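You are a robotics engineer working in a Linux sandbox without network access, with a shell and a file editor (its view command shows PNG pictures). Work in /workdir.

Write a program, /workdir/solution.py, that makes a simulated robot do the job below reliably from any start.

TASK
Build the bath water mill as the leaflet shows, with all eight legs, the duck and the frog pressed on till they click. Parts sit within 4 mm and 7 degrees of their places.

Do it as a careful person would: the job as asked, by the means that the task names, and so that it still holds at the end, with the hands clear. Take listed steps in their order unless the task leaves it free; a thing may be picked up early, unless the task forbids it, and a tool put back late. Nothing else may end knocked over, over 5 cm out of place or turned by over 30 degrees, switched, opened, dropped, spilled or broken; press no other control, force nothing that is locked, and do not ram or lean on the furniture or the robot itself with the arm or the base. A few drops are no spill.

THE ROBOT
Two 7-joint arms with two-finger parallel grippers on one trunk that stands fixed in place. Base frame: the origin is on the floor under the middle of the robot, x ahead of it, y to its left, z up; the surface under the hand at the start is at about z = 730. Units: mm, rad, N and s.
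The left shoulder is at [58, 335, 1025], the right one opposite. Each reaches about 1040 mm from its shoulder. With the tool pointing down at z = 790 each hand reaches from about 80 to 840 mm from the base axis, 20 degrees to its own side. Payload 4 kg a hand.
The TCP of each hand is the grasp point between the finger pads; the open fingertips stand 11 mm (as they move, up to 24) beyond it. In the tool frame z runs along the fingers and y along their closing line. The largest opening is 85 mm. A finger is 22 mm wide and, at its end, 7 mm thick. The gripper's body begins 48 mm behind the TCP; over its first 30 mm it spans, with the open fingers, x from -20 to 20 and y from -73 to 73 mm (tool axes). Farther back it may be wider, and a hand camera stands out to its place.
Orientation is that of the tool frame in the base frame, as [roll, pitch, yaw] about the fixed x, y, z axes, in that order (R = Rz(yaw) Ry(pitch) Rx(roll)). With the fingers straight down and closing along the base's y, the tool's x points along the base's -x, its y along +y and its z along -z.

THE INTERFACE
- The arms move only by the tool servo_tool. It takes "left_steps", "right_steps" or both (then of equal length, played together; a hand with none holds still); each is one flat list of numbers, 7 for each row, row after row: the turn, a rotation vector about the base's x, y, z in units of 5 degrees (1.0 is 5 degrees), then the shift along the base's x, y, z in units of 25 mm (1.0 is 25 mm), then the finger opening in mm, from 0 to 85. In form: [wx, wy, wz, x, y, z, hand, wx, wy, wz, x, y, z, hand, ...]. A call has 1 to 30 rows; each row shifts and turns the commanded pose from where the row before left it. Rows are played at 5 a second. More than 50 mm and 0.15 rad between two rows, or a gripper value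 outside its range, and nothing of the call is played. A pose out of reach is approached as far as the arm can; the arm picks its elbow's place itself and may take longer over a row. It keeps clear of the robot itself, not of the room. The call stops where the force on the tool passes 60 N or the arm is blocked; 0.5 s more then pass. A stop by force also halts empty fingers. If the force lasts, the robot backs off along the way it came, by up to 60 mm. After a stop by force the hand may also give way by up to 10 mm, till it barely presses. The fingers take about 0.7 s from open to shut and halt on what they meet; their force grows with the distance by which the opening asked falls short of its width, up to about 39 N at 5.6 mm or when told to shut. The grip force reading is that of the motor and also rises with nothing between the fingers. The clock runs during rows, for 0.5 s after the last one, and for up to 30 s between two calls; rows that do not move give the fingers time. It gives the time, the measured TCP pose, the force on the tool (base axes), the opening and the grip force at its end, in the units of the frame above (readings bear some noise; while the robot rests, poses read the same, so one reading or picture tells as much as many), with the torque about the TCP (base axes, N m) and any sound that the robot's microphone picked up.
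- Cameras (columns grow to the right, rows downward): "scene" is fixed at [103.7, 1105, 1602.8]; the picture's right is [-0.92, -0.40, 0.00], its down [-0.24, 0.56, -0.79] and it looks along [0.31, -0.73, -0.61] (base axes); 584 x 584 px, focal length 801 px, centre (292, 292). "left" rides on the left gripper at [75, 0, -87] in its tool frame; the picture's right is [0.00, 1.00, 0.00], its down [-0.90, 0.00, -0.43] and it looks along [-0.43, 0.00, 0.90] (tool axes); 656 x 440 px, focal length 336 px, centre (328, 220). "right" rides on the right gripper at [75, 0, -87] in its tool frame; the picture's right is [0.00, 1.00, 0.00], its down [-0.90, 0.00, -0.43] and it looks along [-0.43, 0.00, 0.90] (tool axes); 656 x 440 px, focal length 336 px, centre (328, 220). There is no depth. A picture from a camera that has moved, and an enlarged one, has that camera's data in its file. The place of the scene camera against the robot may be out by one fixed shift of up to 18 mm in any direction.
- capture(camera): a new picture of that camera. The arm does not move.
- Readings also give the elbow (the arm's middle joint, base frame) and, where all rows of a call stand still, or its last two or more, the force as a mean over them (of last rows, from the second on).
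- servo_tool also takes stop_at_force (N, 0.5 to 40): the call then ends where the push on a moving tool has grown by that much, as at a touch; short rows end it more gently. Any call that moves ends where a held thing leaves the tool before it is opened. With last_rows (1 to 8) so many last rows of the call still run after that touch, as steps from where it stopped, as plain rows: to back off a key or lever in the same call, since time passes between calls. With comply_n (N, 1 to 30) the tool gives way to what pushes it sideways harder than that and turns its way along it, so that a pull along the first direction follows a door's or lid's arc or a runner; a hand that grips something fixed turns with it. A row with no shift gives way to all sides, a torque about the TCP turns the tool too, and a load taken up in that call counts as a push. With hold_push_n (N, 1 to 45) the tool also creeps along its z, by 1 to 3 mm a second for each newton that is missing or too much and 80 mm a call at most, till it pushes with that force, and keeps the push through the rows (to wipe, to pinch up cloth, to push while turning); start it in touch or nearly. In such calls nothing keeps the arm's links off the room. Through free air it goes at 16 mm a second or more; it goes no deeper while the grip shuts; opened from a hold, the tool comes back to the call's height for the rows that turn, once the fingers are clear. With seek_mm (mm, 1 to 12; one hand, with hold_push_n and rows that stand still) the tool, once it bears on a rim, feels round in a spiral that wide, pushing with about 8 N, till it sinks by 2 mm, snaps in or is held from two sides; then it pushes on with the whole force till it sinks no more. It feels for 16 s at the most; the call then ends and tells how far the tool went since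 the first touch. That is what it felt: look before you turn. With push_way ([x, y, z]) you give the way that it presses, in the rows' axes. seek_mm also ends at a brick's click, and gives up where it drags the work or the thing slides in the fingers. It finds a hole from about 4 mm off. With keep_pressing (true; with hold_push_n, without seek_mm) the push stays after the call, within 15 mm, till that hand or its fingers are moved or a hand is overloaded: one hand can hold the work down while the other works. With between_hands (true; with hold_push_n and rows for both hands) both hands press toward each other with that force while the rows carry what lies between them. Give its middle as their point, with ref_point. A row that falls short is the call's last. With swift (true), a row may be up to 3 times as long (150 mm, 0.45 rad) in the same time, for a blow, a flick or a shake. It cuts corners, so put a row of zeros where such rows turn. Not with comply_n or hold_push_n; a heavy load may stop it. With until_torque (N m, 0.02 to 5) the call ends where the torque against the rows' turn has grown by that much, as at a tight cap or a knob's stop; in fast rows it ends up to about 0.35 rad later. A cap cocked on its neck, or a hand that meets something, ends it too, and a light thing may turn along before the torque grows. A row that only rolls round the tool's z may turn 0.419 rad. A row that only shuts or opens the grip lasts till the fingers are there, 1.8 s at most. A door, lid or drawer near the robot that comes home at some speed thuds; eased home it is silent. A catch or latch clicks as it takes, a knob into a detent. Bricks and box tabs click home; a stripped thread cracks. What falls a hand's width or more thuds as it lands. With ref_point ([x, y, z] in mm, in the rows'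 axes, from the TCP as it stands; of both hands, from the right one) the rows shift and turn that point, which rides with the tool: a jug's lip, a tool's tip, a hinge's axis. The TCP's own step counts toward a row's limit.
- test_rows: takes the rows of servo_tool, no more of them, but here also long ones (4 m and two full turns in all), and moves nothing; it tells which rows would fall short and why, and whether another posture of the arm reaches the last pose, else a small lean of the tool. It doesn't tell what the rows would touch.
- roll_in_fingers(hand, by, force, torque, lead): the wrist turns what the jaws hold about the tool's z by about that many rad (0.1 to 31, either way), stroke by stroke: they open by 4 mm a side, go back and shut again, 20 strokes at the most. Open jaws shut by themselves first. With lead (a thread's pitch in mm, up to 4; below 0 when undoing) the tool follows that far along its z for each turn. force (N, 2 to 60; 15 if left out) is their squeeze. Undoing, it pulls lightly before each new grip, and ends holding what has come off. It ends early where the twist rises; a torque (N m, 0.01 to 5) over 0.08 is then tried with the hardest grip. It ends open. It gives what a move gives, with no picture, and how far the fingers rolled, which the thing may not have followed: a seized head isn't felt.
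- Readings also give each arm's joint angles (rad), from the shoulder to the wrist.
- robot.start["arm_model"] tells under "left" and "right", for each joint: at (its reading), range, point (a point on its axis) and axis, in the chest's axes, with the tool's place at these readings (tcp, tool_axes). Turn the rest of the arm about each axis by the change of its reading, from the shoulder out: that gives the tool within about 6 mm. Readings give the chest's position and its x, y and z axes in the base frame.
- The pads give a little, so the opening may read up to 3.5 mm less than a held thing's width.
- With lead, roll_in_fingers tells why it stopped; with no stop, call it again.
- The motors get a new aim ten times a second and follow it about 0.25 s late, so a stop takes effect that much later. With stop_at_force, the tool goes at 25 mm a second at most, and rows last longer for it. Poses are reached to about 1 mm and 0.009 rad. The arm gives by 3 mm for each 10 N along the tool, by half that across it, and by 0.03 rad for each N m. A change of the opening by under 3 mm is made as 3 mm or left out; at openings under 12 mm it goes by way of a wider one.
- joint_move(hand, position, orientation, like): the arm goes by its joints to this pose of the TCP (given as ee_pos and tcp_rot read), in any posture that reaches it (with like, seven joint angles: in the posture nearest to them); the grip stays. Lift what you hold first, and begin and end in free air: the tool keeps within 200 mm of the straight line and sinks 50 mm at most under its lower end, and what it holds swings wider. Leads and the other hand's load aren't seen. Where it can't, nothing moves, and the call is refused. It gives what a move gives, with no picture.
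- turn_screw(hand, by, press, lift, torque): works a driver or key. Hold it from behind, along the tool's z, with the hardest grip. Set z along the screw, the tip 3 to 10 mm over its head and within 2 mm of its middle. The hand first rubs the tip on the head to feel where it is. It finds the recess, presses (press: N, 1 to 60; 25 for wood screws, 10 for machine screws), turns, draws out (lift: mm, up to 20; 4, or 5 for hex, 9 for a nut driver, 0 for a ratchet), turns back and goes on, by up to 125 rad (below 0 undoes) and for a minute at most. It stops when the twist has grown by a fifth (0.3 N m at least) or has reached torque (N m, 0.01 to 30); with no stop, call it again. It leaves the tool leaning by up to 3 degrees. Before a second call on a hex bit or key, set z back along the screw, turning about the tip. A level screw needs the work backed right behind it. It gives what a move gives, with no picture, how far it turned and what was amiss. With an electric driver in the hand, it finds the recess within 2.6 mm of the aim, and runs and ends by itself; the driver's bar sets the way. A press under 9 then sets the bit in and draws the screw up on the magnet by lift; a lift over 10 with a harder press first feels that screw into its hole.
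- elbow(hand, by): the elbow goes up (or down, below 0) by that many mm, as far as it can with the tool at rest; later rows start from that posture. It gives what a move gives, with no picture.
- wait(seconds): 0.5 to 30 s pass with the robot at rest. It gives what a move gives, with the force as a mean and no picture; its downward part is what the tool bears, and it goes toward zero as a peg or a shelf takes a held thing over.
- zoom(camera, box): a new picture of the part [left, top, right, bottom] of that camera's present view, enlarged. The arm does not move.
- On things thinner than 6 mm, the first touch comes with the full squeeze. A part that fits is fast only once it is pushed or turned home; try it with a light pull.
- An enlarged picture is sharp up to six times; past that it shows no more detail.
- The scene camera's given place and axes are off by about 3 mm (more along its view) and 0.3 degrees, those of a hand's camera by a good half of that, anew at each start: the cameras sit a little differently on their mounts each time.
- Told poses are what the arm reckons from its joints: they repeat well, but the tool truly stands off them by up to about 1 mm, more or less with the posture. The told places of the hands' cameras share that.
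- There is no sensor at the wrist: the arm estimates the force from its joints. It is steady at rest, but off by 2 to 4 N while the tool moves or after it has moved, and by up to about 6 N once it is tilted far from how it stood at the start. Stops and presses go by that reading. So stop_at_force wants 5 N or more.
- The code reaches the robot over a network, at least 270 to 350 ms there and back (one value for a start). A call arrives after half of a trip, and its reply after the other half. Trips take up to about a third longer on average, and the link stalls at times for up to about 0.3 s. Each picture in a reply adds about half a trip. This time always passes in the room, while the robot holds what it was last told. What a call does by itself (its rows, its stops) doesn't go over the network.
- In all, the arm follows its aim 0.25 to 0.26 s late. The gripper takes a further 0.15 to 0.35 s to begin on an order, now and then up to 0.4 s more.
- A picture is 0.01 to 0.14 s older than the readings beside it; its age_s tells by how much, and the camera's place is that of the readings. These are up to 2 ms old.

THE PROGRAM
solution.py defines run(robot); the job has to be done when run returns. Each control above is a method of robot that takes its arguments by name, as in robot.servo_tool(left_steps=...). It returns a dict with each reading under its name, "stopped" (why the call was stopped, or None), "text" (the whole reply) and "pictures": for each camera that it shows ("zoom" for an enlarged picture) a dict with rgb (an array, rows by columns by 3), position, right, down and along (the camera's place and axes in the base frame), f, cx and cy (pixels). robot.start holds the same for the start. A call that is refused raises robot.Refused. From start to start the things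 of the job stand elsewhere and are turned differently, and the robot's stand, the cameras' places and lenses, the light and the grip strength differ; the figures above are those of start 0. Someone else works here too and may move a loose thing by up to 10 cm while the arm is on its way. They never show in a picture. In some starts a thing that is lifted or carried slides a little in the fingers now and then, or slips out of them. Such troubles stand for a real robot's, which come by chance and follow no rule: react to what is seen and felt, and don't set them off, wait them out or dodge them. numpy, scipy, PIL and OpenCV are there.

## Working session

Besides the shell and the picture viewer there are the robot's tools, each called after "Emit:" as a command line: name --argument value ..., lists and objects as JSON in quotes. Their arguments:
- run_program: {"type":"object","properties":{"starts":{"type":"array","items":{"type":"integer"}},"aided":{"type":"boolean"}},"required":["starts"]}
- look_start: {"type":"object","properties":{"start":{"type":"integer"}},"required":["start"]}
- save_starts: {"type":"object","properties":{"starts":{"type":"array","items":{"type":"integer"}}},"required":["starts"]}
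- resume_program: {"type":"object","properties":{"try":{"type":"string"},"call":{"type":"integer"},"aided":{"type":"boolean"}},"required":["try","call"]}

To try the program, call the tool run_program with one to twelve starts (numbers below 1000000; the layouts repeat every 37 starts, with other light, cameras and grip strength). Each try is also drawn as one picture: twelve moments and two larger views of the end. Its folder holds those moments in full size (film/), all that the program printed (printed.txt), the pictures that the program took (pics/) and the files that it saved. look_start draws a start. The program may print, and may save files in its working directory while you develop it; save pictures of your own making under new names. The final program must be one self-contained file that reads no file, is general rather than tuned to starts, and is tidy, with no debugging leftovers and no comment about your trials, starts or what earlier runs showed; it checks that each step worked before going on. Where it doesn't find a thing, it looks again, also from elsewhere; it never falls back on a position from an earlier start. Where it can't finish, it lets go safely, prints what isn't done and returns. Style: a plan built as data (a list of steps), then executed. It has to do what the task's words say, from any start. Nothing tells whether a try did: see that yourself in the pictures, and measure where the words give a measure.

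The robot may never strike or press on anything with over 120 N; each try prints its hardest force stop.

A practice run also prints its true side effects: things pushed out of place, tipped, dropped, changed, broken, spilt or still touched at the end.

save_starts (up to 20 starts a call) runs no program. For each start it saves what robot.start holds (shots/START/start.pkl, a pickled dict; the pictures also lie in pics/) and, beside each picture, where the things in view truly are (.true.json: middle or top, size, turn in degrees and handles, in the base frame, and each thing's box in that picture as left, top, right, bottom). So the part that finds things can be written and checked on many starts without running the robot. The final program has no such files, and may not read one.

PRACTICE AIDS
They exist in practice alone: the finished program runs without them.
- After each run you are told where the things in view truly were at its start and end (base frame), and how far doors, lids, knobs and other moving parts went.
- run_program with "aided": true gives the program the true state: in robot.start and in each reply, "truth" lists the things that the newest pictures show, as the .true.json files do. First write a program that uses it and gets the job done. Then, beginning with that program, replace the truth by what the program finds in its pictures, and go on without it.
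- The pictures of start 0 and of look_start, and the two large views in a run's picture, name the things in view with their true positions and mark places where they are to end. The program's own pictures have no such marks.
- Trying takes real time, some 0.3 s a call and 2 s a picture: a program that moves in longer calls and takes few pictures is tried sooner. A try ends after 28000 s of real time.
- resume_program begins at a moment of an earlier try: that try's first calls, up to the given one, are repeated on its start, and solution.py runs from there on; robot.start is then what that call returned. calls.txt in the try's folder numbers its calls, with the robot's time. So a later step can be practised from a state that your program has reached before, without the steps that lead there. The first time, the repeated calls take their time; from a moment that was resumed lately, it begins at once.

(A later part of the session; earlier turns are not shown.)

```bash
cd /workdir && wc -l src/* && cat src/70_job.py
```

```text
   100 src/10_geom.py
   177 src/20_shapes.py
   246 src/30_vision.py
    63 src/33_kinds.py
   191 src/35_search.py
    71 src/40_chain.py
    71 src/42_relief.py
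   137 src/44_grasps.py
   187 src/46_hand.py
   137 src/50_planner.py
   272 src/60_bench.py
   427 src/70_job.py
  2079 total
# ---------------------------------------------------------------- the job

class Step:
    """One part to put on: the leaflet's step, the kind of part, its seat on the base and whether it clicks."""

    def __init__(self, number, kind, at, clicks=False, facing=0):
        self.number, self.kind, self.seat, self.clicks = number, kind, pose(at, turn(EZ, facing)), clicks


POSTS = [(x, y + CENTRE_LINE) for x, y in CORNERS]
BEAM_LEVEL = BASE_TOP + LEG_LENGTH
DECK_LEVEL = BEAM_LEVEL + BEAM_HEIGHT + LEG_LENGTH
HOPPER_LEVEL = DECK_LEVEL + DECK_THICKNESS - HOPPER_STEM
PLAN = [
    *(Step(2, RED_LEG, (x, y, BASE_TOP), clicks=True) for x, y in POSTS),
    *(Step(3, BEAM, (0, CENTRE_LINE + y, BEAM_LEVEL)) for y in (-BEAM_GAP, BEAM_GAP)),
    Step(4, ORANGE_WHEEL, (-NOTCH, CENTRE_LINE, BEAM_LEVEL + AXLE_SEAT)),
    Step(4, PINK_WHEEL, (NOTCH, CENTRE_LINE, BEAM_LEVEL + AXLE_SEAT)),
    *(Step(5, GREEN_LEG, (x, y, BEAM_LEVEL + BEAM_HEIGHT), clicks=True) for x, y in POSTS),
    Step(6, DECK, (0, CENTRE_LINE, DECK_LEVEL)),
    *(Step(7, HOPPER, (x, CENTRE_LINE, HOPPER_LEVEL)) for x in (-HOPPER_HOLE, HOPPER_HOLE)),
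    Step(8, FROG, (*FROG_STUD, BASE_TOP), clicks=True, facing=-90),
    Step(8, DUCK, (0, CENTRE_LINE, DECK_LEVEL + PEDESTAL), clicks=True, facing=-90),
]

TRIES, PLACE_MM, PLACE_DEGREES = 24, 4.5, 6
PULL, RELEASE_GAPS = 45, (5, 4, 3, 2.5)
LEANS = np.r_[ONCE, [pose(rot=turn(axis, degrees)) for axis in (EX, EY) for degrees in (-5, -2.5, 2.5, 5)]]


class Stuck(Exception):
    """The job cannot go on."""


class Job(Bench):
    """Carries out a plan."""

    def __init__(self, robot, plan):
        super().__init__(robot)
        self.plan, self.pulls = plan, 0

    def seat(self, step):
        return self.base.pose @ step.seat

    def to_do(self):
        return [step for step in self.plan if not any(t.step is step for t in self.things)]

    def on_mill(self, thing):
        return np.all(np.abs(point(inverse(self.base.pose), thing.middle)[:2]) < (128, 83))

    def is_home(self, thing, where, step):
        """Whether a part, seen at that pose, is as the step wants it."""
        mm, degrees = apart(nearest_twin(thing.kind, self.seat(step), where), where)
        return thing.clicked and mm < 2 * PLACE_MM if step.clicks else mm < PLACE_MM and degrees < PLACE_DEGREES

    def book(self, thing, step):
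        thing.step, thing.pose = step, nearest_twin(thing.kind, self.seat(step), thing.pose)

    # -- choosing

    def options(self, thing, *gone, grasps=None):
        grasps = grasps or HANDLING[thing.kind].grasps
        return Options(self.hands, self.relief(*gone), self.relief(thing, *gone), thing, grasps)

    def parts_for(self, step):
        return [t for t in self.loose() if t.kind is step.kind]

    def choose(self, step, parts, *gone):
        """The best move that takes one of these parts to the step's seat, or to a rest on the way there."""
        seat, options = self.seat(step), [self.options(t, *gone) for t in parts]
        moves = [o.direct(seat) for o in options]
        if min((m.cost for m in moves if m), default=np.inf) > 2 * REGRASP:
            options.sort(key=lambda o: o.picks.min())
            moves += [o.by_rest(self.table, seat) for o in options[:2]]
        return min(filter(None, moves), key=lambda m: m.cost, default=None)

    def put_aside(self, thing, *gone):
        """A move that takes a part to a free spot, by a nudged grasp if no other will do."""
        grasps = HANDLING[thing.kind].grasps
        moves = (self.options(thing, *gone, grasps=each).by_rest(self.table) for each in (grasps, nudged(grasps)))
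        return next(filter(None, moves), None)

    def uncover(self, thing):
        """A move that takes a laid part off the mill again, if that helps to get at a loose one."""
        pinned = BEAM if any(t.kind is GREEN_LEG for t in self.built()) else None
        laid = [t for t in self.built()[1:] if not t.step.clicks and t.kind is not pinned]
        laid.sort(key=lambda t: (-t.step.number, np.linalg.norm(t.middle - thing.middle)))
        move = laid and self.put_aside(thing, *laid) and self.put_aside(laid[0])
        if not move:
            return None
        move.thing.step = None
        return move

    def make_room(self, step, enough):
        """A move that takes away a loose thing near the step's seat or parts; with enough, one that frees the way."""
        parts = self.parts_for(step)
        spots = np.concatenate([apply(t.pose, t.shape.corners) for t in parts] + [self.seat(step)[None, :3, 3]])
        gaps = {t: t.shape.beyond(spots, t.pose).min() for t in self.loose() if t not in parts}
        for thing in sorted((t for t in gaps if gaps[t] < 90), key=gaps.get):
            if self.put_aside(thing) and (not enough or self.choose(step, parts, thing)):
                self.inspect(thing)
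                move = self.put_aside(thing)
                if move:
                    return move
        return None

    def tidy_mill(self, step):
        """Looks at loose parts on the mill: books those that are home, and gives a move for one that isn't."""
        for thing in [t for t in self.loose() if self.on_mill(t)]:
            self.inspect(thing)
            home = [s for s in self.to_do() if s.kind is thing.kind and self.is_home(thing, thing.pose, s)]
            if home:
                self.book(thing, home[0])
                continue
            thing.clicked = False
            wanted = thing.kind is step.kind and step in self.to_do()
            move = (wanted and self.choose(step, [thing])) or self.put_aside(thing) or self.uncover(thing)
            if move:
                return move
        return None

    def next_move(self, step):
        """A move towards a step, planned on a close look at the part that it takes; None if no part can be taken."""
        parts, seen = self.parts_for(step), []
        if not parts:
            raise Lost(f'no loose {step.kind.name} is known')
        while True:
            move = self.choose(step, seen[-1:]) or self.choose(step, parts)
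            unseen = [t for t in ([move.thing] if move else parts) if t not in seen]
            if not unseen:
                return move
            seen.append(unseen[0])
            self.inspect(unseen[0], move and move.hand)

    def get_out(self, step):
        """A move or else a push that brings one of the step's parts out of a tight place."""
        options = [self.options(t) for t in self.parts_for(step)]
        moves = [self.put_aside(o.thing) for o in options if not np.isfinite(o.picks).any()]
        if not any(moves):
            moves = [push for o in options for push in o.pushes(self.table, self.base.pose[:3, :3])]
        return min((m for m in moves if m and np.isfinite(m.cost)), key=lambda m: m.cost, default=None)

    def frog_out_of_reach(self):
        """Whether the hands would hardly get round the finished mill to the frog's seat."""
        step, grasps = next(s for s in self.plan if s.kind is FROG), HANDLING[FROG].grasps
        mill = [Thing(s.kind, self.seat(s)) for s in self.plan[:self.plan.index(step)]]
        cost = grasp_costs(self.hands, Relief(self.known(*self.loose()) + mill), self.seat(step)[None], ONCE, grasps)[0]
        return cost[..., grasps.firm].min() > 1.5

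    # -- handling

    def headway(self, tool):
        """How far above a pose the open hand is clear of everything."""
        heights = np.arange(40, 200, 10)
        room = self.relief().clearance(shifted(tool, np.outer(heights - 8, EZ)), hand_skin(WIDE))
        return heights[np.argmax(room > 4)]

    def confirm(self, hand, thing):
        """A last look from above the grasp, which makes sure that the part still lies there."""
        views, others = [hand.view(thing.middle, thing.shape.reach + 15)], self.known(thing)
        found = fit(thing.shape, thing.pose, views, others, (1.5, 1.5, 1.5, 1.5, 1.5, 0.5), COARSE[1:], slack=0.2)
        rival = refine(thing.kind, thing.pose, views, others, spread=(1.5, 1.5, 30, 30, 30, 0.5))
        moved = rival.share > found.share + 0.1 and not thing.kind.alike(rival.pose, thing.pose, 4, 10)
        if moved or (found.count > 40 and found.share < 0.35):
            thing.pose = rival.pose if moved else thing.pose
            raise Mishap(f'the {thing.kind.name} has moved')
        thing.pose = found.pose

    def pick_up(self, move):
        hand, thing = move.hand, move.thing
        self.park(hand.other)
        if move.rest is None and hand.other.bias is None:
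            self.look_at_mill(hand)
        hand.fingers(WIDE)
        goal = thing.pose @ move.grasp
        self.travel(hand, shifted(goal, self.headway(goal) * EZ))
        self.confirm(hand, thing)
        goal = thing.pose @ move.grasp
        hand.fingers(move.width + 2 * move.gap)
        hand.go(shifted(goal, 30 * EZ), guard=10)
        if not hand.glide(goal, 3, guard=7) and apart(hand.tool, goal)[0] > 2.5:
            hand.shunned.append(goal)
            raise Mishap(f'the fingers met something by the {thing.kind.name}')
        hand.fingers(0)
        if not -7 < hand.width - move.width < 6:
            hand.shunned.append(goal)
            hand.fingers(max(move.width, hand.width) + 2 * move.gap)
            raise Mishap(f'the fingers missed the {thing.kind.name}')
        hand.held, hand.grip = thing, pinched(thing.kind, inverse(hand.tool) @ thing.pose, inverse(move.grasp))
        hand.first_grip, hand.first_width, hand.source = hand.grip, hand.width, thing.pose
        hand.rise(12, 4)
        hand.rise(40)
        self.measure(hand, [hand.view()])

    def push_free(self, push):
        """Pushes a part that the fingers cannot get round into the open."""
        hand, thing, start, way = push.hand, push.thing, push.start, unit(push.stroke)
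        self.park(hand.other)
        hand.fingers(0)
        self.travel(hand, shifted(start, 30 * EZ), guard=10)
        hand.go(start, 3, guard=7)
        hand.shunned.append(start)
        hand.glide(shifted(start, push.stroke), 3, guard=8)
        thing.pose = shifted(thing.pose, max((hand.tool[:3, 3] - start[:3, 3]) @ way - RUN_UP, 0) * way)
        hand.glide(shifted(hand.tool, -RUN_UP * way), 4, guard=8)
        hand.rise(self.headway(hand.tool))
        hand.fingers(WIDE)

    def draw_near(self):
        """Draws the bare base some way towards the robot, by the frog's stud."""
        self.pulls += 1
        self.look_at_mill(self.hands[int(self.base.middle[1] < 0)])
        stud = self.base.pose @ pose((*FROG_STUD, BASE_TOP))
        cost, twin, _ = grasp_costs(self.hands, self.relief(), stud[None], ROUND, STUD_GRASPS, PICK_GAPS)
        if not np.isfinite(cost).any():
            raise Mishap('the base cannot be drawn nearer')
        side, _, grasp = np.unravel_index(cost.argmin(), cost.shape)
        hand, goal = self.hands[side], stud @ ROUND[twin[side, 0, grasp]] @ STUD_GRASPS.pose[grasp]
        self.park(hand.other)
        hand.fingers(30)
        self.travel(hand, shifted(goal, 30 * EZ), guard=10)
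        hand.go(goal, 3, guard=7)
        hand.fingers(0)
        hand.glide(shifted(hand.tool, -PULL * EX), 2, guard=14)
        self.put_mill(shifted(self.base.pose, (hand.tool - goal)[:3, 3] * (1, 1, 0)))
        self.let_go(hand)
        self.survey()

    def measure(self, hand, views):
        """Finds how the held part sits in the fingers, which it may have slid in; tells whether it was seen."""
        thing = hand.held
        regripped = abs(hand.width - hand.first_width) > 2
        found, slid = fit_in_hand(thing, hand.tool, hand.first_grip, views, self.known(thing), regripped)
        if found.share < 0.25:
            return False
        thing.pose, hand.grip = found.pose, inverse(hand.tool) @ found.pose
        if slid and len(views) > 1:
            hand.first_grip = hand.grip
        return True

    def holding_pose(self, hand, targets, twins=None):
        """The best tool pose that has the held part at one of the targets, or None. A part that can swivel between
        the pads may lean a little there, if the hand needs the room."""
        kind = hand.held.kind
        twins, leans = kind.twins if twins is None else twins, ONCE if HANDLING[kind].flat else LEANS
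        degrees = apart(leans, pose())[1]
        grasps = Grasps(leans @ inverse(hand.grip), np.full(len(leans), hand.width), 1.2 * degrees, None)
        (cost,), (twin,), _ = grasp_costs([hand], self.relief(), targets, twins, grasps, (1.5,), 35)
        if not np.isfinite(cost).any():
            return None
        target, lean = np.unravel_index(cost.argmin(), cost.shape)
        return targets[target] @ twins[twin[target, lean]] @ grasps.pose[lean]

    def seating_pose(self, hand, target, twins=None):
        goal = self.holding_pose(hand, target[None], twins)
        if goal is None:
            raise Mishap(f'the {hand.held.kind.name} is not held fit for its seat')
        return goal

    def let_go(self, hand):
        """Opens the fingers as far as there is room for, and lifts them off."""
        relief = self.relief()
        room = [relief.clearance(hand.tool[None], hand_skin(hand.width, gap))[0] for gap in RELEASE_GAPS]
        hand.held = None
        hand.fingers(hand.width + 2 * RELEASE_GAPS[np.minimum(room, TIGHTEST).argmax()])
        hand.rise(15, 4)
        hand.rise(self.headway(hand.tool))
        hand.fingers(WIDE)

    def set_down(self, hand, rest=None):
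        """Leaves the held part at a rest; without one, or if that can't be, at any; else where it came from."""
        thing = hand.held
        goal = None if rest is None else self.holding_pose(hand, rest[None])
        if goal is None:
            goal = self.holding_pose(hand, rest_poses(thing.kind, self.relief(), self.table))
        if goal is None:
            goal = hand.source @ inverse(hand.grip)
        rest = goal @ hand.grip
        self.travel(hand, shifted(goal, 30 * EZ), guard=10)
        self.measure(hand, [hand.view()])
        goal, unloaded = nearest_twin(thing.kind, rest, thing.pose) @ inverse(hand.grip), hand.read('ft_force')[2]
        hand.shunned.append(goal)
        if hand.glide(shifted(goal, 14 * EZ), guard=8):
            hand.glide(shifted(goal, -2.5 * EZ), 1.2, guard=5)
        if hand.tool[2, 3] - goal[2, 3] > 3:
            hand.press(8)
        hand.ease_off(unloaded)
        self.let_go(hand)

    def line_up(self, hand, step, height):
        """Brings the held part to that height straight over its seat, by sight; gives the tool pose that seats it."""
        thing = hand.held
        for _ in range(6):
            if not self.measure(hand, self.watch(hand)):
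                raise Mishap(f'the {thing.kind.name} is not to be seen in the fingers')
            goal = self.seating_pose(hand, nearest_twin(thing.kind, self.seat(step), thing.pose), ONCE)
            corners = apply(hand.grip, thing.shape.corners)
            miss = apply(shifted(goal, height * EZ), corners) - apply(hand.tool, corners)
            if np.all(np.abs(miss) < (0.6, 0.6, 1.5)):
                break
            hand.go(shifted(goal, height * EZ), 4, guard=8)
        return goal

    def slide_on(self, hand, goal, seek):
        """Lowers the held part till it is seated, feeling for the way in if it catches; tells whether it is."""
        hand.glide(goal, 1.2, guard=6)
        for short, options in ((2.5, {}), (5, {'seek_mm': seek})):
            if hand.tool[2, 3] - goal[2, 3] > short and not hand.held.clicked:
                hand.press(10, **options)
        return hand.held.clicked or abs(hand.tool[2, 3] - goal[2, 3]) < 5

    def fit_part(self, hand, step):
        """Puts the held part on its seat, and presses it home if it is one that clicks."""
        thing, rise = hand.held, HANDLING[step.kind].rise
        self.travel(hand, shifted(self.seating_pose(hand, self.seat(step)), (rise + 14) * EZ), guard=10)
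        for seek in (2.5, 3.5, 4.5):
            goal, unloaded = self.line_up(hand, step, rise), hand.read('ft_force')[2]
            seated = self.slide_on(hand, goal, seek)
            for newtons in (22, 28, 34) if seated and step.clicks else ():
                if not thing.clicked:
                    hand.press(newtons)
            hand.ease_off(unloaded)
            if thing.clicked or (seated and not step.clicks):
                self.let_go(hand)
                return self.check(hand, thing, step)
            hand.go(shifted(goal, (rise + 2) * EZ), 4)
        hand.shunned.append(goal)
        hand.other.bias = None
        raise Mishap(f'the {thing.kind.name} does not go onto its seat')

    def check(self, hand, placed, step):
        """Books the part if it is seen on its seat; so too the topmost of the parts that are only laid on."""
        views = self.watch(hand)
        self.book(placed, step)
        laid = [t for t in self.built()[1:] if not t.step.clicks]
        laid = [t for t in laid if t.step.number == max(u.step.number for u in laid) and t is not placed]
        for thing in [placed] + laid:
            found = fit(thing.shape, thing.pose, views, self.known(thing), (3, 3, 3, 2, 2, 2), depth=0.005)
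            home = found.share > 0.35 and self.is_home(thing, found.pose, thing.step)
            if (thing is placed or found.count > 100) and not home:
                thing.step, thing.pose = None, found.pose

    def recover(self, lost):
        """Gets the hands free and empty after a mishap."""
        for hand in self.hands:
            if hand.held is not None and hand.held.clicked:
                self.let_go(hand)
            hand.back_off(40)
            if hand.held is not None:
                self.measure(hand, [hand.view()])
        if lost:
            self.survey()
        for hand in self.hands:
            if hand.held is not None:
                self.park(hand.other)
                self.set_down(hand)

    def advance(self, step):
        """Makes one move towards a step."""
        if len(self.built()) == 1 and self.pulls < 3 and self.frog_out_of_reach():
            self.draw_near()
            return
        move = self.tidy_mill(step)
        if move is None and step not in self.to_do():
            return
        move = (move or self.next_move(step) or self.make_room(step, enough=True) or self.get_out(step)
                or self.make_room(step, enough=False))
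        if move is None:
            raise Lost(f'no way to take a {step.kind.name}')
        if isinstance(move, Push):
            self.push_free(move)
            return
        self.pick_up(move)
        if move.rest is None:
            self.fit_part(move.hand, step)
        else:
            self.set_down(move.hand, move.rest)

    def execute(self):
        """Works through the plan in the leaflet's order; like parts go to their farthest seats first."""
        self.survey()
        if self.base.pose is None:
            raise Stuck('the base is not to be found')
        groups = itertools.groupby(self.plan, lambda step: step.kind)
        self.plan = [step for _, group in groups for step in sorted(group, key=lambda s: -self.seat(s)[0, 3])]
        tries, trouble, known = Counter(), None, 0
        while self.to_do():
            step = self.to_do()[0]
            tries[step] += 1
            if tries[step] > TRIES:
                raise Stuck(f'the {step.kind.name} would not go on')
            try:
                if trouble:
                    self.recover(isinstance(trouble, Lost) or len(self.known()) < known)
                trouble, known = None, len(self.known())
                self.advance(step)
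            except Mishap as mishap:
                trouble = mishap
                tries[step] += 2 * isinstance(mishap, Lost)
                print(f'Step {step.number}: {mishap}.')

    def withdraw(self):
        """Puts down what is still held, in the end on whatever is under it, and takes the hands clear."""
        for hand in self.hands:
            for attempt in range(4):
                with contextlib.suppress(Mishap):
                    if hand.held is not None and attempt < 2:
                        self.recover(False)
                    elif hand.held is not None:
                        below = shifted(hand.tool, (TABLE - hand.tool[2, 3]) * EZ)
                        if not hand.glide(below, 4, guard=6):
                            self.let_go(hand)
                    if hand.post is not None:
                        self.park(hand)


def run(robot):
    job = Job(robot, PLAN)
    try:
        job.execute()
    except (Stuck, Mishap) as trouble:
        print(f'Stopped: {trouble}.')
    job.withdraw()
    for step in job.to_do():
        print(f'Not done: step {step.number}, the {step.kind.name}.')
    if not job.to_do():
        print('The mill is built.')
```

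```bash
cd /workdir && ls -la runs/041_start12 runs/041_start17 | head -60; tail -20 runs/041_start12/printed.txt; tail -20 runs/041_start12/log.txt
```

```text
runs/041_start12:
total 5308
drwxr-xr-x   4 agent agent    4096 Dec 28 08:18 .
drwxr-xr-x 199 agent agent    4096 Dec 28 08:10 ..
-rw-r--r--   1 agent agent    7123 Jan  1  1970 calls.txt
-rw-r--r--   1 agent agent   39832 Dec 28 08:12 f0036_inspectfro0.jpg
-rw-r--r--   1 agent agent   64673 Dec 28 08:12 f0041_watch1.jpg
-rw-r--r--   1 agent agent   19368 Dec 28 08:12 f0044_confirm2.jpg
-rw-r--r--   1 agent agent   19323 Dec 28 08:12 f0044_confirmfro3.jpg
-rw-r--r--   1 agent agent   27977 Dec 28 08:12 f0053_measure4.jpg
-rw-r--r--   1 agent agent   23094 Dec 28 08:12 f0054_measure5.jpg
-rw-r--r--   1 agent agent   60249 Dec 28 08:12 f0060_measure7.jpg
-rw-r--r--   1 agent agent   61838 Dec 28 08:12 f0060_watch6.jpg
-rw-r--r--   1 agent agent   60801 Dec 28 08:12 f0063_measure9.jpg
-rw-r--r--   1 agent agent   61911 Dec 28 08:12 f0063_watch8.jpg
-rw-r--r--   1 agent agent   23017 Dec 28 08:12 f0064_measure0.jpg
-rw-r--r--   1 agent agent   28210 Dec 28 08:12 f0068_measure1.jpg
-rw-r--r--   1 agent agent   35770 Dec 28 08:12 f0083_inspectfro2.jpg
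-rw-r--r--   1 agent agent   17516 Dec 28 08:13 f0086_confirm3.jpg
-rw-r--r--   1 agent agent   17519 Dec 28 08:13 f0086_confirmfro4.jpg
-rw-r--r--   1 agent agent   28210 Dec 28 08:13 f0095_measure5.jpg
-rw-r--r--   1 agent agent   22713 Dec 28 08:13 f0096_measure6.jpg
-rw-r--r--   1 agent agent   48320 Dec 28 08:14 f0144_inspectfro7.jpg
-rw-r--r--   1 agent agent   72608 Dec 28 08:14 f0148_watch8.jpg
-rw-r--r--   1 agent agent   23461 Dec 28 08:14 f0151_confirm9.jpg
-rw-r--r--   1 agent agent   23491 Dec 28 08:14 f0151_confirmfro0.jpg
-rw-r--r--   1 agent agent   36919 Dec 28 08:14 f0160_measure1.jpg
-rw-r--r--   1 agent agent   28081 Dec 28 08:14 f0161_measure2.jpg
-rw-r--r--   1 agent agent   65319 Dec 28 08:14 f0167_measure4.jpg
-rw-r--r--   1 agent agent   66858 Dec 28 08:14 f0167_watch3.jpg
-rw-r--r--   1 agent agent   65226 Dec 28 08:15 f0170_measure6.jpg
-rw-r--r--   1 agent agent   66474 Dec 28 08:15 f0170_watch5.jpg
-rw-r--r--   1 agent agent   28550 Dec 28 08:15 f0171_measure7.jpg
-rw-r--r--   1 agent agent   30605 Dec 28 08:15 f0176_measure8.jpg
-rw-r--r--   1 agent agent   48392 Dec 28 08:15 f0190_inspectfro9.jpg
-rw-r--r--   1 agent agent   24849 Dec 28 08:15 f0193_confirm0.jpg
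-rw-r--r--   1 agent agent   24825 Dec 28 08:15 f0193_confirmfro1.jpg
-rw-r--r--   1 agent agent   29769 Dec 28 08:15 f0202_measure2.jpg
-rw-r--r--   1 agent agent   29154 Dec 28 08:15 f0203_measure3.jpg
-rw-r--r--   1 agent agent   64626 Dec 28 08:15 f0209_measure5.jpg
-rw-r--r--   1 agent agent   66680 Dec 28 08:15 f0209_watch4.jpg
-rw-r--r--   1 agent agent   64985 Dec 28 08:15 f0212_measure7.jpg
-rw-r--r--   1 agent agent   66645 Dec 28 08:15 f0212_watch6.jpg
-rw-r--r--   1 agent agent   65395 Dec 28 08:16 f0215_measure9.jpg
-rw-r--r--   1 agent agent   67036 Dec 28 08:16 f0215_watch8.jpg
-rw-r--r--   1 agent agent   64537 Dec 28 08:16 f0218_measure1.jpg
-rw-r--r--   1 agent agent   66287 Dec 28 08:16 f0218_watch0.jpg
-rw-r--r--   1 agent agent   28996 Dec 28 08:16 f0219_measure2.jpg
-rw-r--r--   1 agent agent   28386 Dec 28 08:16 f0224_measure3.jpg
-rw-r--r--   1 agent agent   46894 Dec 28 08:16 f0238_inspectfro4.jpg
-rw-r--r--   1 agent agent   22809 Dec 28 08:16 f0241_confirm5.jpg
-rw-r--r--   1 agent agent   22784 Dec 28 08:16 f0241_confirmfro6.jpg
-rw-r--r--   1 agent agent   28824 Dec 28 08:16 f0250_measure7.jpg
-rw-r--r--   1 agent agent   27287 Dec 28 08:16 f0251_measure8.jpg
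-rw-r--r--   1 agent agent   65362 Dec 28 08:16 f0257_measure0.jpg
-rw-r--r--   1 agent agent   66558 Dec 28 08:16 f0257_watch9.jpg
-rw-r--r--   1 agent agent   63431 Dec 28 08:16 f0260_measure2.jpg
-rw-r--r--   1 agent agent   64454 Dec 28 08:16 f0260_watch1.jpg
-rw-r--r--   1 agent agent   64775 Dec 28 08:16 f0263_measure4.jpg
-rw-r--r--   1 agent agent   65693 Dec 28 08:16 f0263_watch3.jpg
0 done; Step 2: the frog slipped out. Stopped: enough. [673 c336] END real 480
[655 c327]    let go at [749.3 340.9 768.1] F [-2.   1.2  4.5] part [-383.9  271.7   -1. ]
Stopped: enough.
Not done: step 2, the red leg.
Not done: step 2, the red leg.
Not done: step 2, the red leg.
Not done: step 2, the red leg.
Not done: step 3, the beam.
Not done: step 3, the beam.
Not done: step 4, the orange wheel.
Not done: step 4, the pink wheel.
Not done: step 5, the green leg.
Not done: step 5, the green leg.
Not done: step 5, the green leg.
Not done: step 5, the green leg.
Not done: step 6, the deck.
Not done: step 7, the hopper.
Not done: step 7, the hopper.
Not done: step 8, the frog.
Not done: step 8, the duck.
[673 c336] END real 480
```

```bash
cd /workdir && cat dev/footer.py; cat build.sh
```

```text
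# ================= DEV ONLY
import contextlib,sys,time,pickle,traceback,os
np.set_printoptions(suppress=True,precision=1,linewidth=200)
_S={'n':0,'pic':0,'t':0,'truth':[],'rec':[],'call':0}
def _log(*a): print(f"[{_S['t']:.0f} c{_S['call']}]",*a,flush=True)
_call=Hand.call
def _c(self,control,**k):
    _S['call']+=1
    try: r=getattr(self.robot,control)
    except Exception: raise
    class W:
        Refused=self.robot.Refused
    rob=self.robot; box={}
    def f(**kk):
        try: box['r']=r(**kk)
        except rob.Refused as e: _log('REFUSED',self.side,control,str(e)[:80],self.read('joint angles').round(2).tolist(),np.round(kk.get('like',[]),2).tolist(),self.tool[:3,3],np.round(kk.get('position',[]))); _S['call']-=1; raise
        return box['r']
    w=W(); setattr(w,control,f); self.robot=w
    try: return _call(self,control,**k)
    finally:
        self.robot=rob; r=box.get('r')
        if r:
            _S['t']=r.get('time',_S['t'])
            if r.get('truth'):
                _S['truth']=r['truth']
                for t in r['truth']:
                    for nm in('frog','duck','base'):
                        if nm in t['name']: _S[nm]=(_S['call'],t)
            for p in r['pictures'].values(): _S['pic']+=1; p['idx']=_S['call']
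            extra=[l for l in r['text'].split('\n') if not l.startswith(('left_','right_','chest','time'))]
            if control not in('capture','zoom') and (r['stopped'] or 'seek_mm' in k or any('heard' in l or 'reach' in l or 'short' in l for l in extra)):
                _log('   !',self.side,control,str(r['stopped'])[:70],' / '.join(l for l in extra if not l.startswith(('stopped','left joints','right joints')))[:120],self.tool[:3,3],self.read('ft_force'))
Hand.call=_c
_vo=Hand.view_of
def _v(self,p):
    v=_vo(self,p); v.idx=p.get('idx'); v.gain=self.gain; v.hs=[(round(float(2*abs(s[0].corners[:,1]).min())),t) for s,t in p['hands']]; return v
Hand.view_of=_v
_fit=fit
def _true(shape,where):
    c=point(where,shape.middle); T=[t for t in _S['truth'] if np.linalg.norm(t['centre']-c)<25]
    if not T: return ''
    t=min(T,key=lambda t:np.linalg.norm(t['centre']-c)); return f"true[{t['name'][-8:]}] d={c-t['centre']} tilt={t.get('tilt')} yaw={t.get('yaw')}"
def _save(tag,shape,start,f,views,others):
    ims=[]
    for v,d in zip(views,list(f.drifts)+[np.zeros(3)]*3):
        im=np.clip(v.rgb,0,255).astype('u1').copy()
        for u in v.pixels(outline(shape,shifted(f.pose,d),v,v.covers(others))[0]): cv2.circle(im,(int(u[0]*16),int(u[1]*16)),14,(255,0,255),-1,cv2.LINE_AA,4)
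        ims.append(im)
    if ims: cv2.imwrite(f"f{_S['call']:04d}_{tag}{len(_S['rec'])%10}.jpg",np.hstack(ims)[...,::-1],[1,85])
    _S['rec'].append(dict(call=_S['call'],tag=tag,kind=next((k.name for k in CONTENTS if k.shape is shape),None),start=start,pose=f.pose,views=[(v.idx,v.camera,v.gain,v.hs) for v in views],others=[(t.kind.name,t.pose) for t in others],table=_S.get('table')))
def fit(shape,start,views,others=(),*a,**k):
    f=_fit(shape,start,views,others,*a,**k); who=sys._getframe(1).f_code.co_name
    if who=='watch' and len(views)==1: return f
    _S['sh']=f.share
    if who in('measure','measureSLID','watch','check','confirm'):
        _log(f'   {who} {f.share:.2f}/{f.count} mv={point(f.pose,shape.middle)-point(start,shape.middle)} rot={np.degrees(log_rot(f.pose[:3,:3]@start[:3,:3].T))}',np.array(f.drifts).ravel() if who=='watch' else _true(shape,f.pose))
        _save(who,shape,start,f,views,others)
    return f
_fih=fit_in_hand
def fit_in_hand(thing,tool,grip,views,others,rg):
    f,slid=_fih(thing,tool,grip,views,others,rg); who='measure'+'SLID'*bool(slid); start=tool@grip; shape=thing.shape
    _log(f'   {who} {f.share:.2f}/{f.count} mv={point(f.pose,shape.middle)-point(start,shape.middle)} rot={np.degrees(log_rot(f.pose[:3,:3]@start[:3,:3].T))}',_true(shape,f.pose))
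    _save(who,shape,start,f,views,others); return f,slid
_refine=refine
def refine(kind,where,views,others,*a,**k):
    f=_refine(kind,where,views,others,*a,**k); who=sys._getframe(1).f_code.co_name
    if who=='inspect' or (who=='confirm' and f.share>_S['sh']+.1):
        _log(f'   {who}-refine {kind.name} {f.share:.2f}/{f.count} mv={point(f.pose,kind.shape.middle)-point(where,kind.shape.middle)} turn={apart(where@kind.twins,f.pose)[1].min():.0f} z={f.pose[:3,2].round(2).tolist()}',_true(kind.shape,f.pose))
        _save(who+kind.name[:3],kind.shape,where,f._replace(drifts=[]),views,others)
    return f
def _wrap(cls,name,say):
    f=getattr(cls,name)
    def g(self,*a,**k):
        r=f(self,*a,**k); m=say(self,r,*a,**k)
        if m: _log(m)
        return r
    setattr(cls,name,g)
_pu=Job.pick_up
def _p(s,m):
    _log(f"MOVE {s.to_do()[0].kind.name}: {m.hand.side} {m.thing.kind.name} at {m.thing.middle} z{m.thing.pose[2,2]:.1f} cost {m.cost:.1f} w{m.width} gap {m.gap} tilt {angle((m.thing.pose@m.grasp)[:3,2],-EZ):.0f} lean {angle(m.grasp[:3,2],-EZ):.0f} rest {None if m.rest is None else (m.rest[:3,3].round().tolist(),float(round(m.rest[2,2],1)))}")
    _S['table']=s.table.corners; return _pu(s,m)
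Job.pick_up=_p
_wrap(Hand,'fingers',lambda s,r,o:o==0 and f"   shut {s.read('grip_width')} F {s.read('ft_force')}")
_wrap(Hand,'press',lambda s,r,n,**k:f"   press {n} {k} clicked={s.held.clicked} at {s.tool[:3,3]} F {s.read('ft_force')}")
def _chk(s,r,h,t,st):
    p=[x for x in _S['rec'] if x['call']==_S['call'] and x['tag']=='check'][0]['pose']
    return f"{'DONE' if t.step else 'DOUBT'} {t.kind.name} local {(inverse(s.base.pose)@p)[:3,3]} err {np.array(apart(nearest_twin(t.kind,s.seat(st),p),p))} todo {len(s.to_do())} cpu {time.process_time():.0f} real {time.time()-_S['t0']:.0f}"
_wrap(Job,'check',_chk)
_wrap(Job,'tidy_mill',lambda s,m,st: (st not in s.to_do()) and f'BOOKED {st.kind.name}')
_pf=Job.push_free
def _q(s,k):
    _log('MOVE push',k.thing.kind.name); _pf(s,k); _log('   pushed',k.thing.middle)
Job.push_free=_q
_wrap(Bench,'routes',lambda s,r,h,rl,g: len(r)!=1 and f'   via {len(r)}')
_wrap(Bench,'unwind',lambda s,r,h,rl: f'   UNWIND {h.side} {h.posture.round(2).tolist()} {h.tool[:3,3]}')
_wrap(Bench,'take_stock',lambda s,r,v:'STOCK '+' '.join(f"{t.kind.name[:3]}:{'NONE' if t.pose is None else t.middle.round().astype(int).tolist()}" for t in s.things))
_lg=Job.let_go
def _l(self,hand):
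    _log('   let go at',hand.tool[:3,3],'F',hand.read('ft_force'),'part',hand.held and (inverse(self.base.pose)@hand.held.pose)[:3,3]); return _lg(self,hand)
Job.let_go=_l
_wd=Job.withdraw
def _w(s):
    if not s.to_do() and _S['truth']:
        t=next(t for t in s.things if t.kind is FROG); h=s.hands[int(t.middle[1]<0)]; views=[]
        with contextlib.suppress(Mishap):
            tools=viewpoints(t.middle,(170,210,260),(15,35,55)); sights=(tools@MOUNT)[:,:3,3]-t.middle
            rays=t.middle+unit(sights)[:,None]*np.arange(25,200,6)[:,None]
            cost=20*(s.relief(t).height(rays)>rays[...,2]).any(1)+np.linalg.norm(sights,axis=1)/40
            for k in range(3):
                j=s.face(h,tools,cost); views.append(h.view(t.middle,35)); cost=cost+np.interp(angle(sights,sights[j]),(0,34,35),(12,3,0))
            f=_fit(t.shape,t.pose,views,s.known(t),(3,3,30,3,3,3)); _save('frog',t.shape,t.pose,f,views,s.known(t))
            tb=_S['base'][1]['yaw']; hd=lambda T:np.degrees(np.arctan2(T[1,0],T[0,0]))
            _log('TRUTH',f"frog {f.share:.2f} yaw {(hd(f.pose)+90-tb+180)%360-180:.1f} base {(hd(s.base.pose)-tb+180)%360-180:.1f}")
    _wd(s)
Job.withdraw=_w
def _state(s):
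    return dict(things=[(t.pose,t.step and PLAN.index(t.step),t.clicked) for t in s.things],table=s.table.corners,
      hands=[dict(mount=h.mount,gain=h.gain,post=h.post,post_bones=h.post_bones,bias=h.bias,opening=h.opening,lens=dict(f=h.lens['f'],cx=h.lens['cx'],cy=h.lens['cy'],rgb=np.zeros((440,656,0)))) for h in s.hands],
      start={k:v for k,v in s.hands[0].readings.items() if k in('arm_model','chest position','chest axes')})
_adv=Job.advance
def _a(s,st):
    _S.setdefault('states',{})[_S['call']]=_state(s); return _adv(s,st)
Job.advance=_a
if 'RESUME' in globals():
    import base64
    _ST=pickle.loads(base64.b64decode(RESUME)); _S['call']=_ST['call']; _init=Job.__init__; _sv=Job.survey
    def _i(s,robot,plan):
        class R:
            def __getattr__(_,k): return getattr(robot,k)
        r=R(); r.start={**robot.start,**_ST['start'],'pictures':dict(left=None,right=None)}
        g=globals(); keep=g['camera_mount'],g['wood_gain']; g['camera_mount']=g['wood_gain']=lambda p:None
        _init(s,r,plan); g['camera_mount'],g['wood_gain']=keep
        for h,d in zip(s.hands,_ST['hands']): h.__dict__.update(d)
        for t,(T,k,c) in zip(s.things,_ST['things']): t.pose,t.step,t.clicked=T,None if k is None else PLAN[k],c
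        s.table=solid(WOOD,_ST['table'])
    def _s(s):
        if not s.surveys: s.surveys=1
        else: _sv(s)
    Job.__init__=_i; Job.survey=_s
_run=run
def run(robot):
    _S['t0']=time.time()
    with open('log.txt','w') as f, contextlib.redirect_stdout(f):
        try: _run(robot)
        except Exception: traceback.print_exc(file=f)
        _log('END real',round(time.time()-_S['t0']))
    pickle.dump(_S['rec'],open('rec.pkl','wb')); pickle.dump(_S.get('states'),open('states.pkl','wb'))
    L=open('log.txt').read().split('\n')
    print(sum('DONE' in l for l in L),'done;',' '.join(l for l in L if l.startswith(('Step','Stopped','Trace','The mill')))[:300],*[l.split('TRUTH')[1] for l in L if 'TRUTH' in l],L[-2])
#!/bin/bash
# build.sh [dev [extra.py]]
cd /workdir
python - "$@" <<'P'
import glob,sys
s=''.join(open(f).read().rstrip('\n')+'\n\n\n' for f in sorted(glob.glob('src/*.py'))).rstrip('\n')+'\n'
if len(sys.argv)>1:
    for f in sys.argv[2:]: s+=open(f).read()
    s+=open('dev/footer.py').read()
open('solution.py','w').write(s); compile(s,'solution.py','exec'); print(s.count('\n'),'lines')
P
```

```bash
cd /workdir && head -60 runs/041_start12/log.txt | cut -c1-220; grep -c "true\[" runs/041_start*/log.txt
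```

```text
[47 c28] STOCK lea:[994, 27, 861] bas:[513, -67, 745] leg:[586, 219, 737] whe:[597, -361, 743] dec:[708, -361, 765] ora:[601, -278, 774] pin:[601, -385, 774] bea:[610, 219, 756] bea:[683, 153, 755] hop:[477, -360, 765] h
[102 c36]    inspect-refine frog 0.86/340 mv=[0.1 0.1 0.7] turn=2 z=[0.01, -0.28, 0.96] 
[102 c36] MOVE red leg: right frog at [ 603.4 -514.1  753.8] z1.0 cost 0.1 w34 gap 10.0 tilt 16 lean 0 rest None
[109 c41]    watch 0.98/504 mv=[2.  0.7 0. ] rot=[-0.  0. -0.] [-0.1  0.   0.5 -2.  -0.   0.5]
[115 c44]    confirm 0.92/151 mv=[-0.2  0.   0. ] rot=[ 0.2 -0.2 -0.5] 
[115 c44]    confirm-refine frog 0.92/151 mv=[-0.2  0.   0. ] turn=1 z=[0.0, -0.29, 0.96] 
[126 c50]    shut 34.9 F [ 1.  -0.4  0.3]
[129 c53]    measure 0.58/155 mv=[ 1.1 -0.5 -0.6] rot=[ 0.1  0.6 -0.1] 
[129 c54]    measure 0.58/141 mv=[ 1.1 -0.2  0.2] rot=[-0.6  0.8 -0.4] 
[142 c60]    watch 0.97/346 mv=[ 0.1 -0.3  0. ] rot=[ 0.  0. -0.] [ 0.2 -0.2  0.8 -0.1  0.2 -0.1]
[142 c60]    measure 0.65/240 mv=[ 1.3 -0.5  0.1] rot=[-0.3  0.8 -0.1] 
[145 c63]    watch 0.98/319 mv=[ 0.  -0.3  0. ] rot=[ 0.  0. -0.] [ 0.  -0.2  0.6 -0.   0.2 -0. ]
[145 c63]    measure 0.59/282 mv=[ 0.8 -0.6 -0.4] rot=[-0.5  0.7 -0. ] 
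[145 c64]    measure 0.50/136 mv=[ 0.6 -1.2 -1.3] rot=[0.7 0.4 3. ] 
[153 c68]    measure 0.56/155 mv=[ 1.1 -0.6 -0.9] rot=[-0.2  0.7 -0.1] 
[159 c70]    let go at [689.3 -61.2 767.2] F [ 0.1 -0.7  3.4] part [  9.1 177.5  -0.2]
[178 c83]    inspect-refine frog 0.84/301 mv=[-0.1 -0.   0.9] turn=1 z=[0.0, -0.01, 1.0] 
[178 c83] MOVE red leg: right frog at [690.5 -60.9 750.5] z1.0 cost 0.1 w34 gap 10.0 tilt 1 lean 0 rest None
[191 c86]    confirm 0.82/146 mv=[-0.4 -0.2 -0. ] rot=[-0.9  0.3 -0.1] 
[191 c86]    confirm-refine frog 0.82/145 mv=[-0.4 -0.2 -0. ] turn=1 z=[0.01, 0.01, 1.0] 
[202 c92]    shut 34.3 F [ 0.8 -0.7  0.5]
[205 c95]    measure 0.52/152 mv=[ 0.4  0.  -0.1] rot=[ 2.  -0.2 -1. ] 
[205 c96]    measure 0.56/140 mv=[ 0.4 -0.   0.2] rot=[ 1.8 -0.5 -2.2] 
[209 c97]    ! right joint_move stopped (right hand): the held thing left the tool; the commanded pose  [618.1 -31.3 829.2] [ 0.2 -1.3 -1.3]
Step 2: the frog slipped out.
[311 c137] STOCK lea:[994, 27, 861] bas:[513, -67, 745] leg:[586, 219, 737] whe:[597, -361, 743] dec:[708, -360, 765] ora:[601, -278, 774] pin:[601, -385, 774] bea:[617, 219, 749] bea:[683, 152, 755] hop:[477, -361, 765]
[342 c144]    inspect-refine frog 0.85/306 mv=[-0.6  1.3 -0.9] turn=1 z=[-0.99, -0.15, 0.07] 
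[342 c144] MOVE red leg: left frog at [655.6 -55.4 746.8] z0.1 cost 1.4 w34 gap 10.0 tilt 56 lean 30 rest None
[346 c148]    watch 0.98/498 mv=[ 0.4  1.1 -0. ] rot=[0.  0.  0.1] [ 0.1  0.1 -0.5 -0.4 -1.2  0. ]
[353 c151]    confirm 0.95/155 mv=[ 0.3 -0.2 -0. ] rot=[ 0.1 -0.5  0.3] 
[353 c151]    confirm-refine frog 0.95/155 mv=[ 0.3 -0.2 -0. ] turn=1 z=[-0.99, -0.15, 0.06] 
[364 c157]    shut 34.3 F [-2.4  1.4  1.4]
[367 c160]    measure 0.70/161 mv=[ 0.4 -0.2 -0.2] rot=[-0.2 -0.4 -0.1] 
[367 c161]    measure 0.72/157 mv=[ 0.  -0.2 -0.1] rot=[-0.4 -1.3 -0.2] 
[381 c167]    watch 0.97/342 mv=[-0.2 -0.  -0. ] rot=[ 0. -0.  0.] [-0.7 -0.2 -0.6  0.2  0.   0. ]
[381 c167]    measure 0.68/209 mv=[0.7 0.3 0.8] rot=[-1.4  1.5 -1.1] 
[385 c170]    watch 0.98/314 mv=[-0.1  0.1 -0.1] rot=[ 0. -0.  0.] [-0.5 -0.1 -0.6  0.1  0.  -0.1]
[385 c170]    measure 0.65/225 mv=[0.6 0.5 0.1] rot=[-1.8  1.8 -1. ] 
[385 c171]    measure 0.51/105 mv=[ 0.4  0.  -0.2] rot=[0.2 0.3 0.8] 
[400 c176]    measure 0.74/159 mv=[ 0.1 -0.3 -0.1] rot=[-1.2 -1.7 -0. ] 
[406 c178]    ! left servo_tool stopped in row 15 (left hand): the force on the tool changed by as muc  [750.4 331.2 764.7] [ 0.3 -0.3  3. ]
[406 c178]    let go at [750.4 331.2 764.7] F [ 0.3 -0.3  3. ] part [-383.4  272.4   -0. ]
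[427 c190]    inspect-refine frog 0.84/313 mv=[ 0.5 -1.1 -0.2] turn=3 z=[-0.0, -0.02, 1.0] 
[427 c190] MOVE red leg: left frog at [749.3 338.7 750. ] z1.0 cost 0.1 w34 gap 10.0 tilt 1 lean 0 rest None
[440 c193]    confirm 0.88/159 mv=[-0.3  0.2 -0. ] rot=[ 0.4  0.4 -0. ] 
[440 c193]    confirm-refine frog 0.88/159 mv=[-0.3  0.2 -0. ] turn=1 z=[0.01, -0.03, 1.0] 
[451 c199]    shut 34.9 F [-1.3  0.2  1.6]
[454 c202]    measure 0.55/189 mv=[-0.1 -0.9 -1.9] rot=[ 1.3 -0.3  0.1] 
[454 c203]    measure 0.55/180 mv=[-0.1  0.1  0. ] rot=[ 0.5 -0.7  0.2] 
[471 c209]    watch 0.98/395 mv=[-0.2 -0.4  0. ] rot=[-0.   0.   0.1] [-0.4 -0.3 -0.4  0.2  0.3  0. ]
[471 c209]    measure 0.62/277 mv=[-0.2 -0.3  0.9] rot=[-0.5 -0.4  1.9] 
[474 c212]    watch 0.97/335 mv=[-0.2 -0.4  0. ] rot=[ 0.  -0.   0.1] [-0.4 -0.3 -0.3  0.2  0.4 -0. ]
[474 c212]    measure 0.56/273 mv=[-0.3 -0.7  1. ] rot=[ 0.5 -0.  -0. ] 
[477 c215]    watch 0.97/338 mv=[-0.1 -0.2  0. ] rot=[ 0.  -0.   0.1] [-0.3 -0.1 -0.2  0.1  0.3 -0.1]
[477 c215]    measure 0.54/275 mv=[-0.4 -0.7  0.7] rot=[ 0.1 -0.3  0.6] 
[479 c218]    watch 0.98/337 mv=[-0.2 -0.3  0. ] rot=[ 0.  -0.   0.1] [-0.5 -0.2 -0.3  0.2  0.3 -0. ]
[479 c218]    measure 0.54/275 mv=[-0.6 -0.2  0.2] rot=[-0.  -0.4  1.2] 
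[479 c219]    measure 0.51/180 mv=[ 0.6 -0.1 -2.1] rot=[-0.5  1.   2. ] 
[492 c224]    measure 0.49/175 mv=[-0.1 -0.2 -0.8] rot=[-0.3  0.1 -0.4] 
[498 c226]    let go at [581.7 519.2 767.8] F [-2.3  0.6  5.3] part [-577.6  119.8   -1.2]
runs/041_start12/log.txt:0
runs/041_start17/log.txt:0
runs/041_start18/log.txt:0
runs/041_start21/log.txt:0
runs/041_start22/log.txt:0
runs/041_start25/log.txt:0
```

```bash
cd /workdir && head -5 runs/041_start12/calls.txt | cut -c1-200; ls runs/041_start12 | grep -v jpg; ls runs/041_start12/pics | head; ls runs/041_start12/pics | wc -l; grep -c "true\[" runs/026_start77/log.txt runs/039_start5/log.txt runs/040_start308/log.txt; cat runs/041_start12/printed.txt | tail -3 | cut -c1-300
```

```text
1 2.6 s servo_tool
2 5.0 s servo_tool
3 6.7 s servo_tool
4 7.1 s capture
5 9.8 s servo_tool
calls.txt
film
film.png
log.txt
pics
printed.txt
rec.pkl
solution.py
states.pkl
000_left.json
000_left.png
000_right.json
000_right.png
000_scene.json
000_scene.png
005_left.json
005_left.png
007_left.json
007_left.png
214
runs/026_start77/log.txt:150
runs/039_start5/log.txt:54
runs/040_start308/log.txt:0
0 done; Step 2: the frog slipped out. Stopped: enough. [673 c336] END real 480
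```

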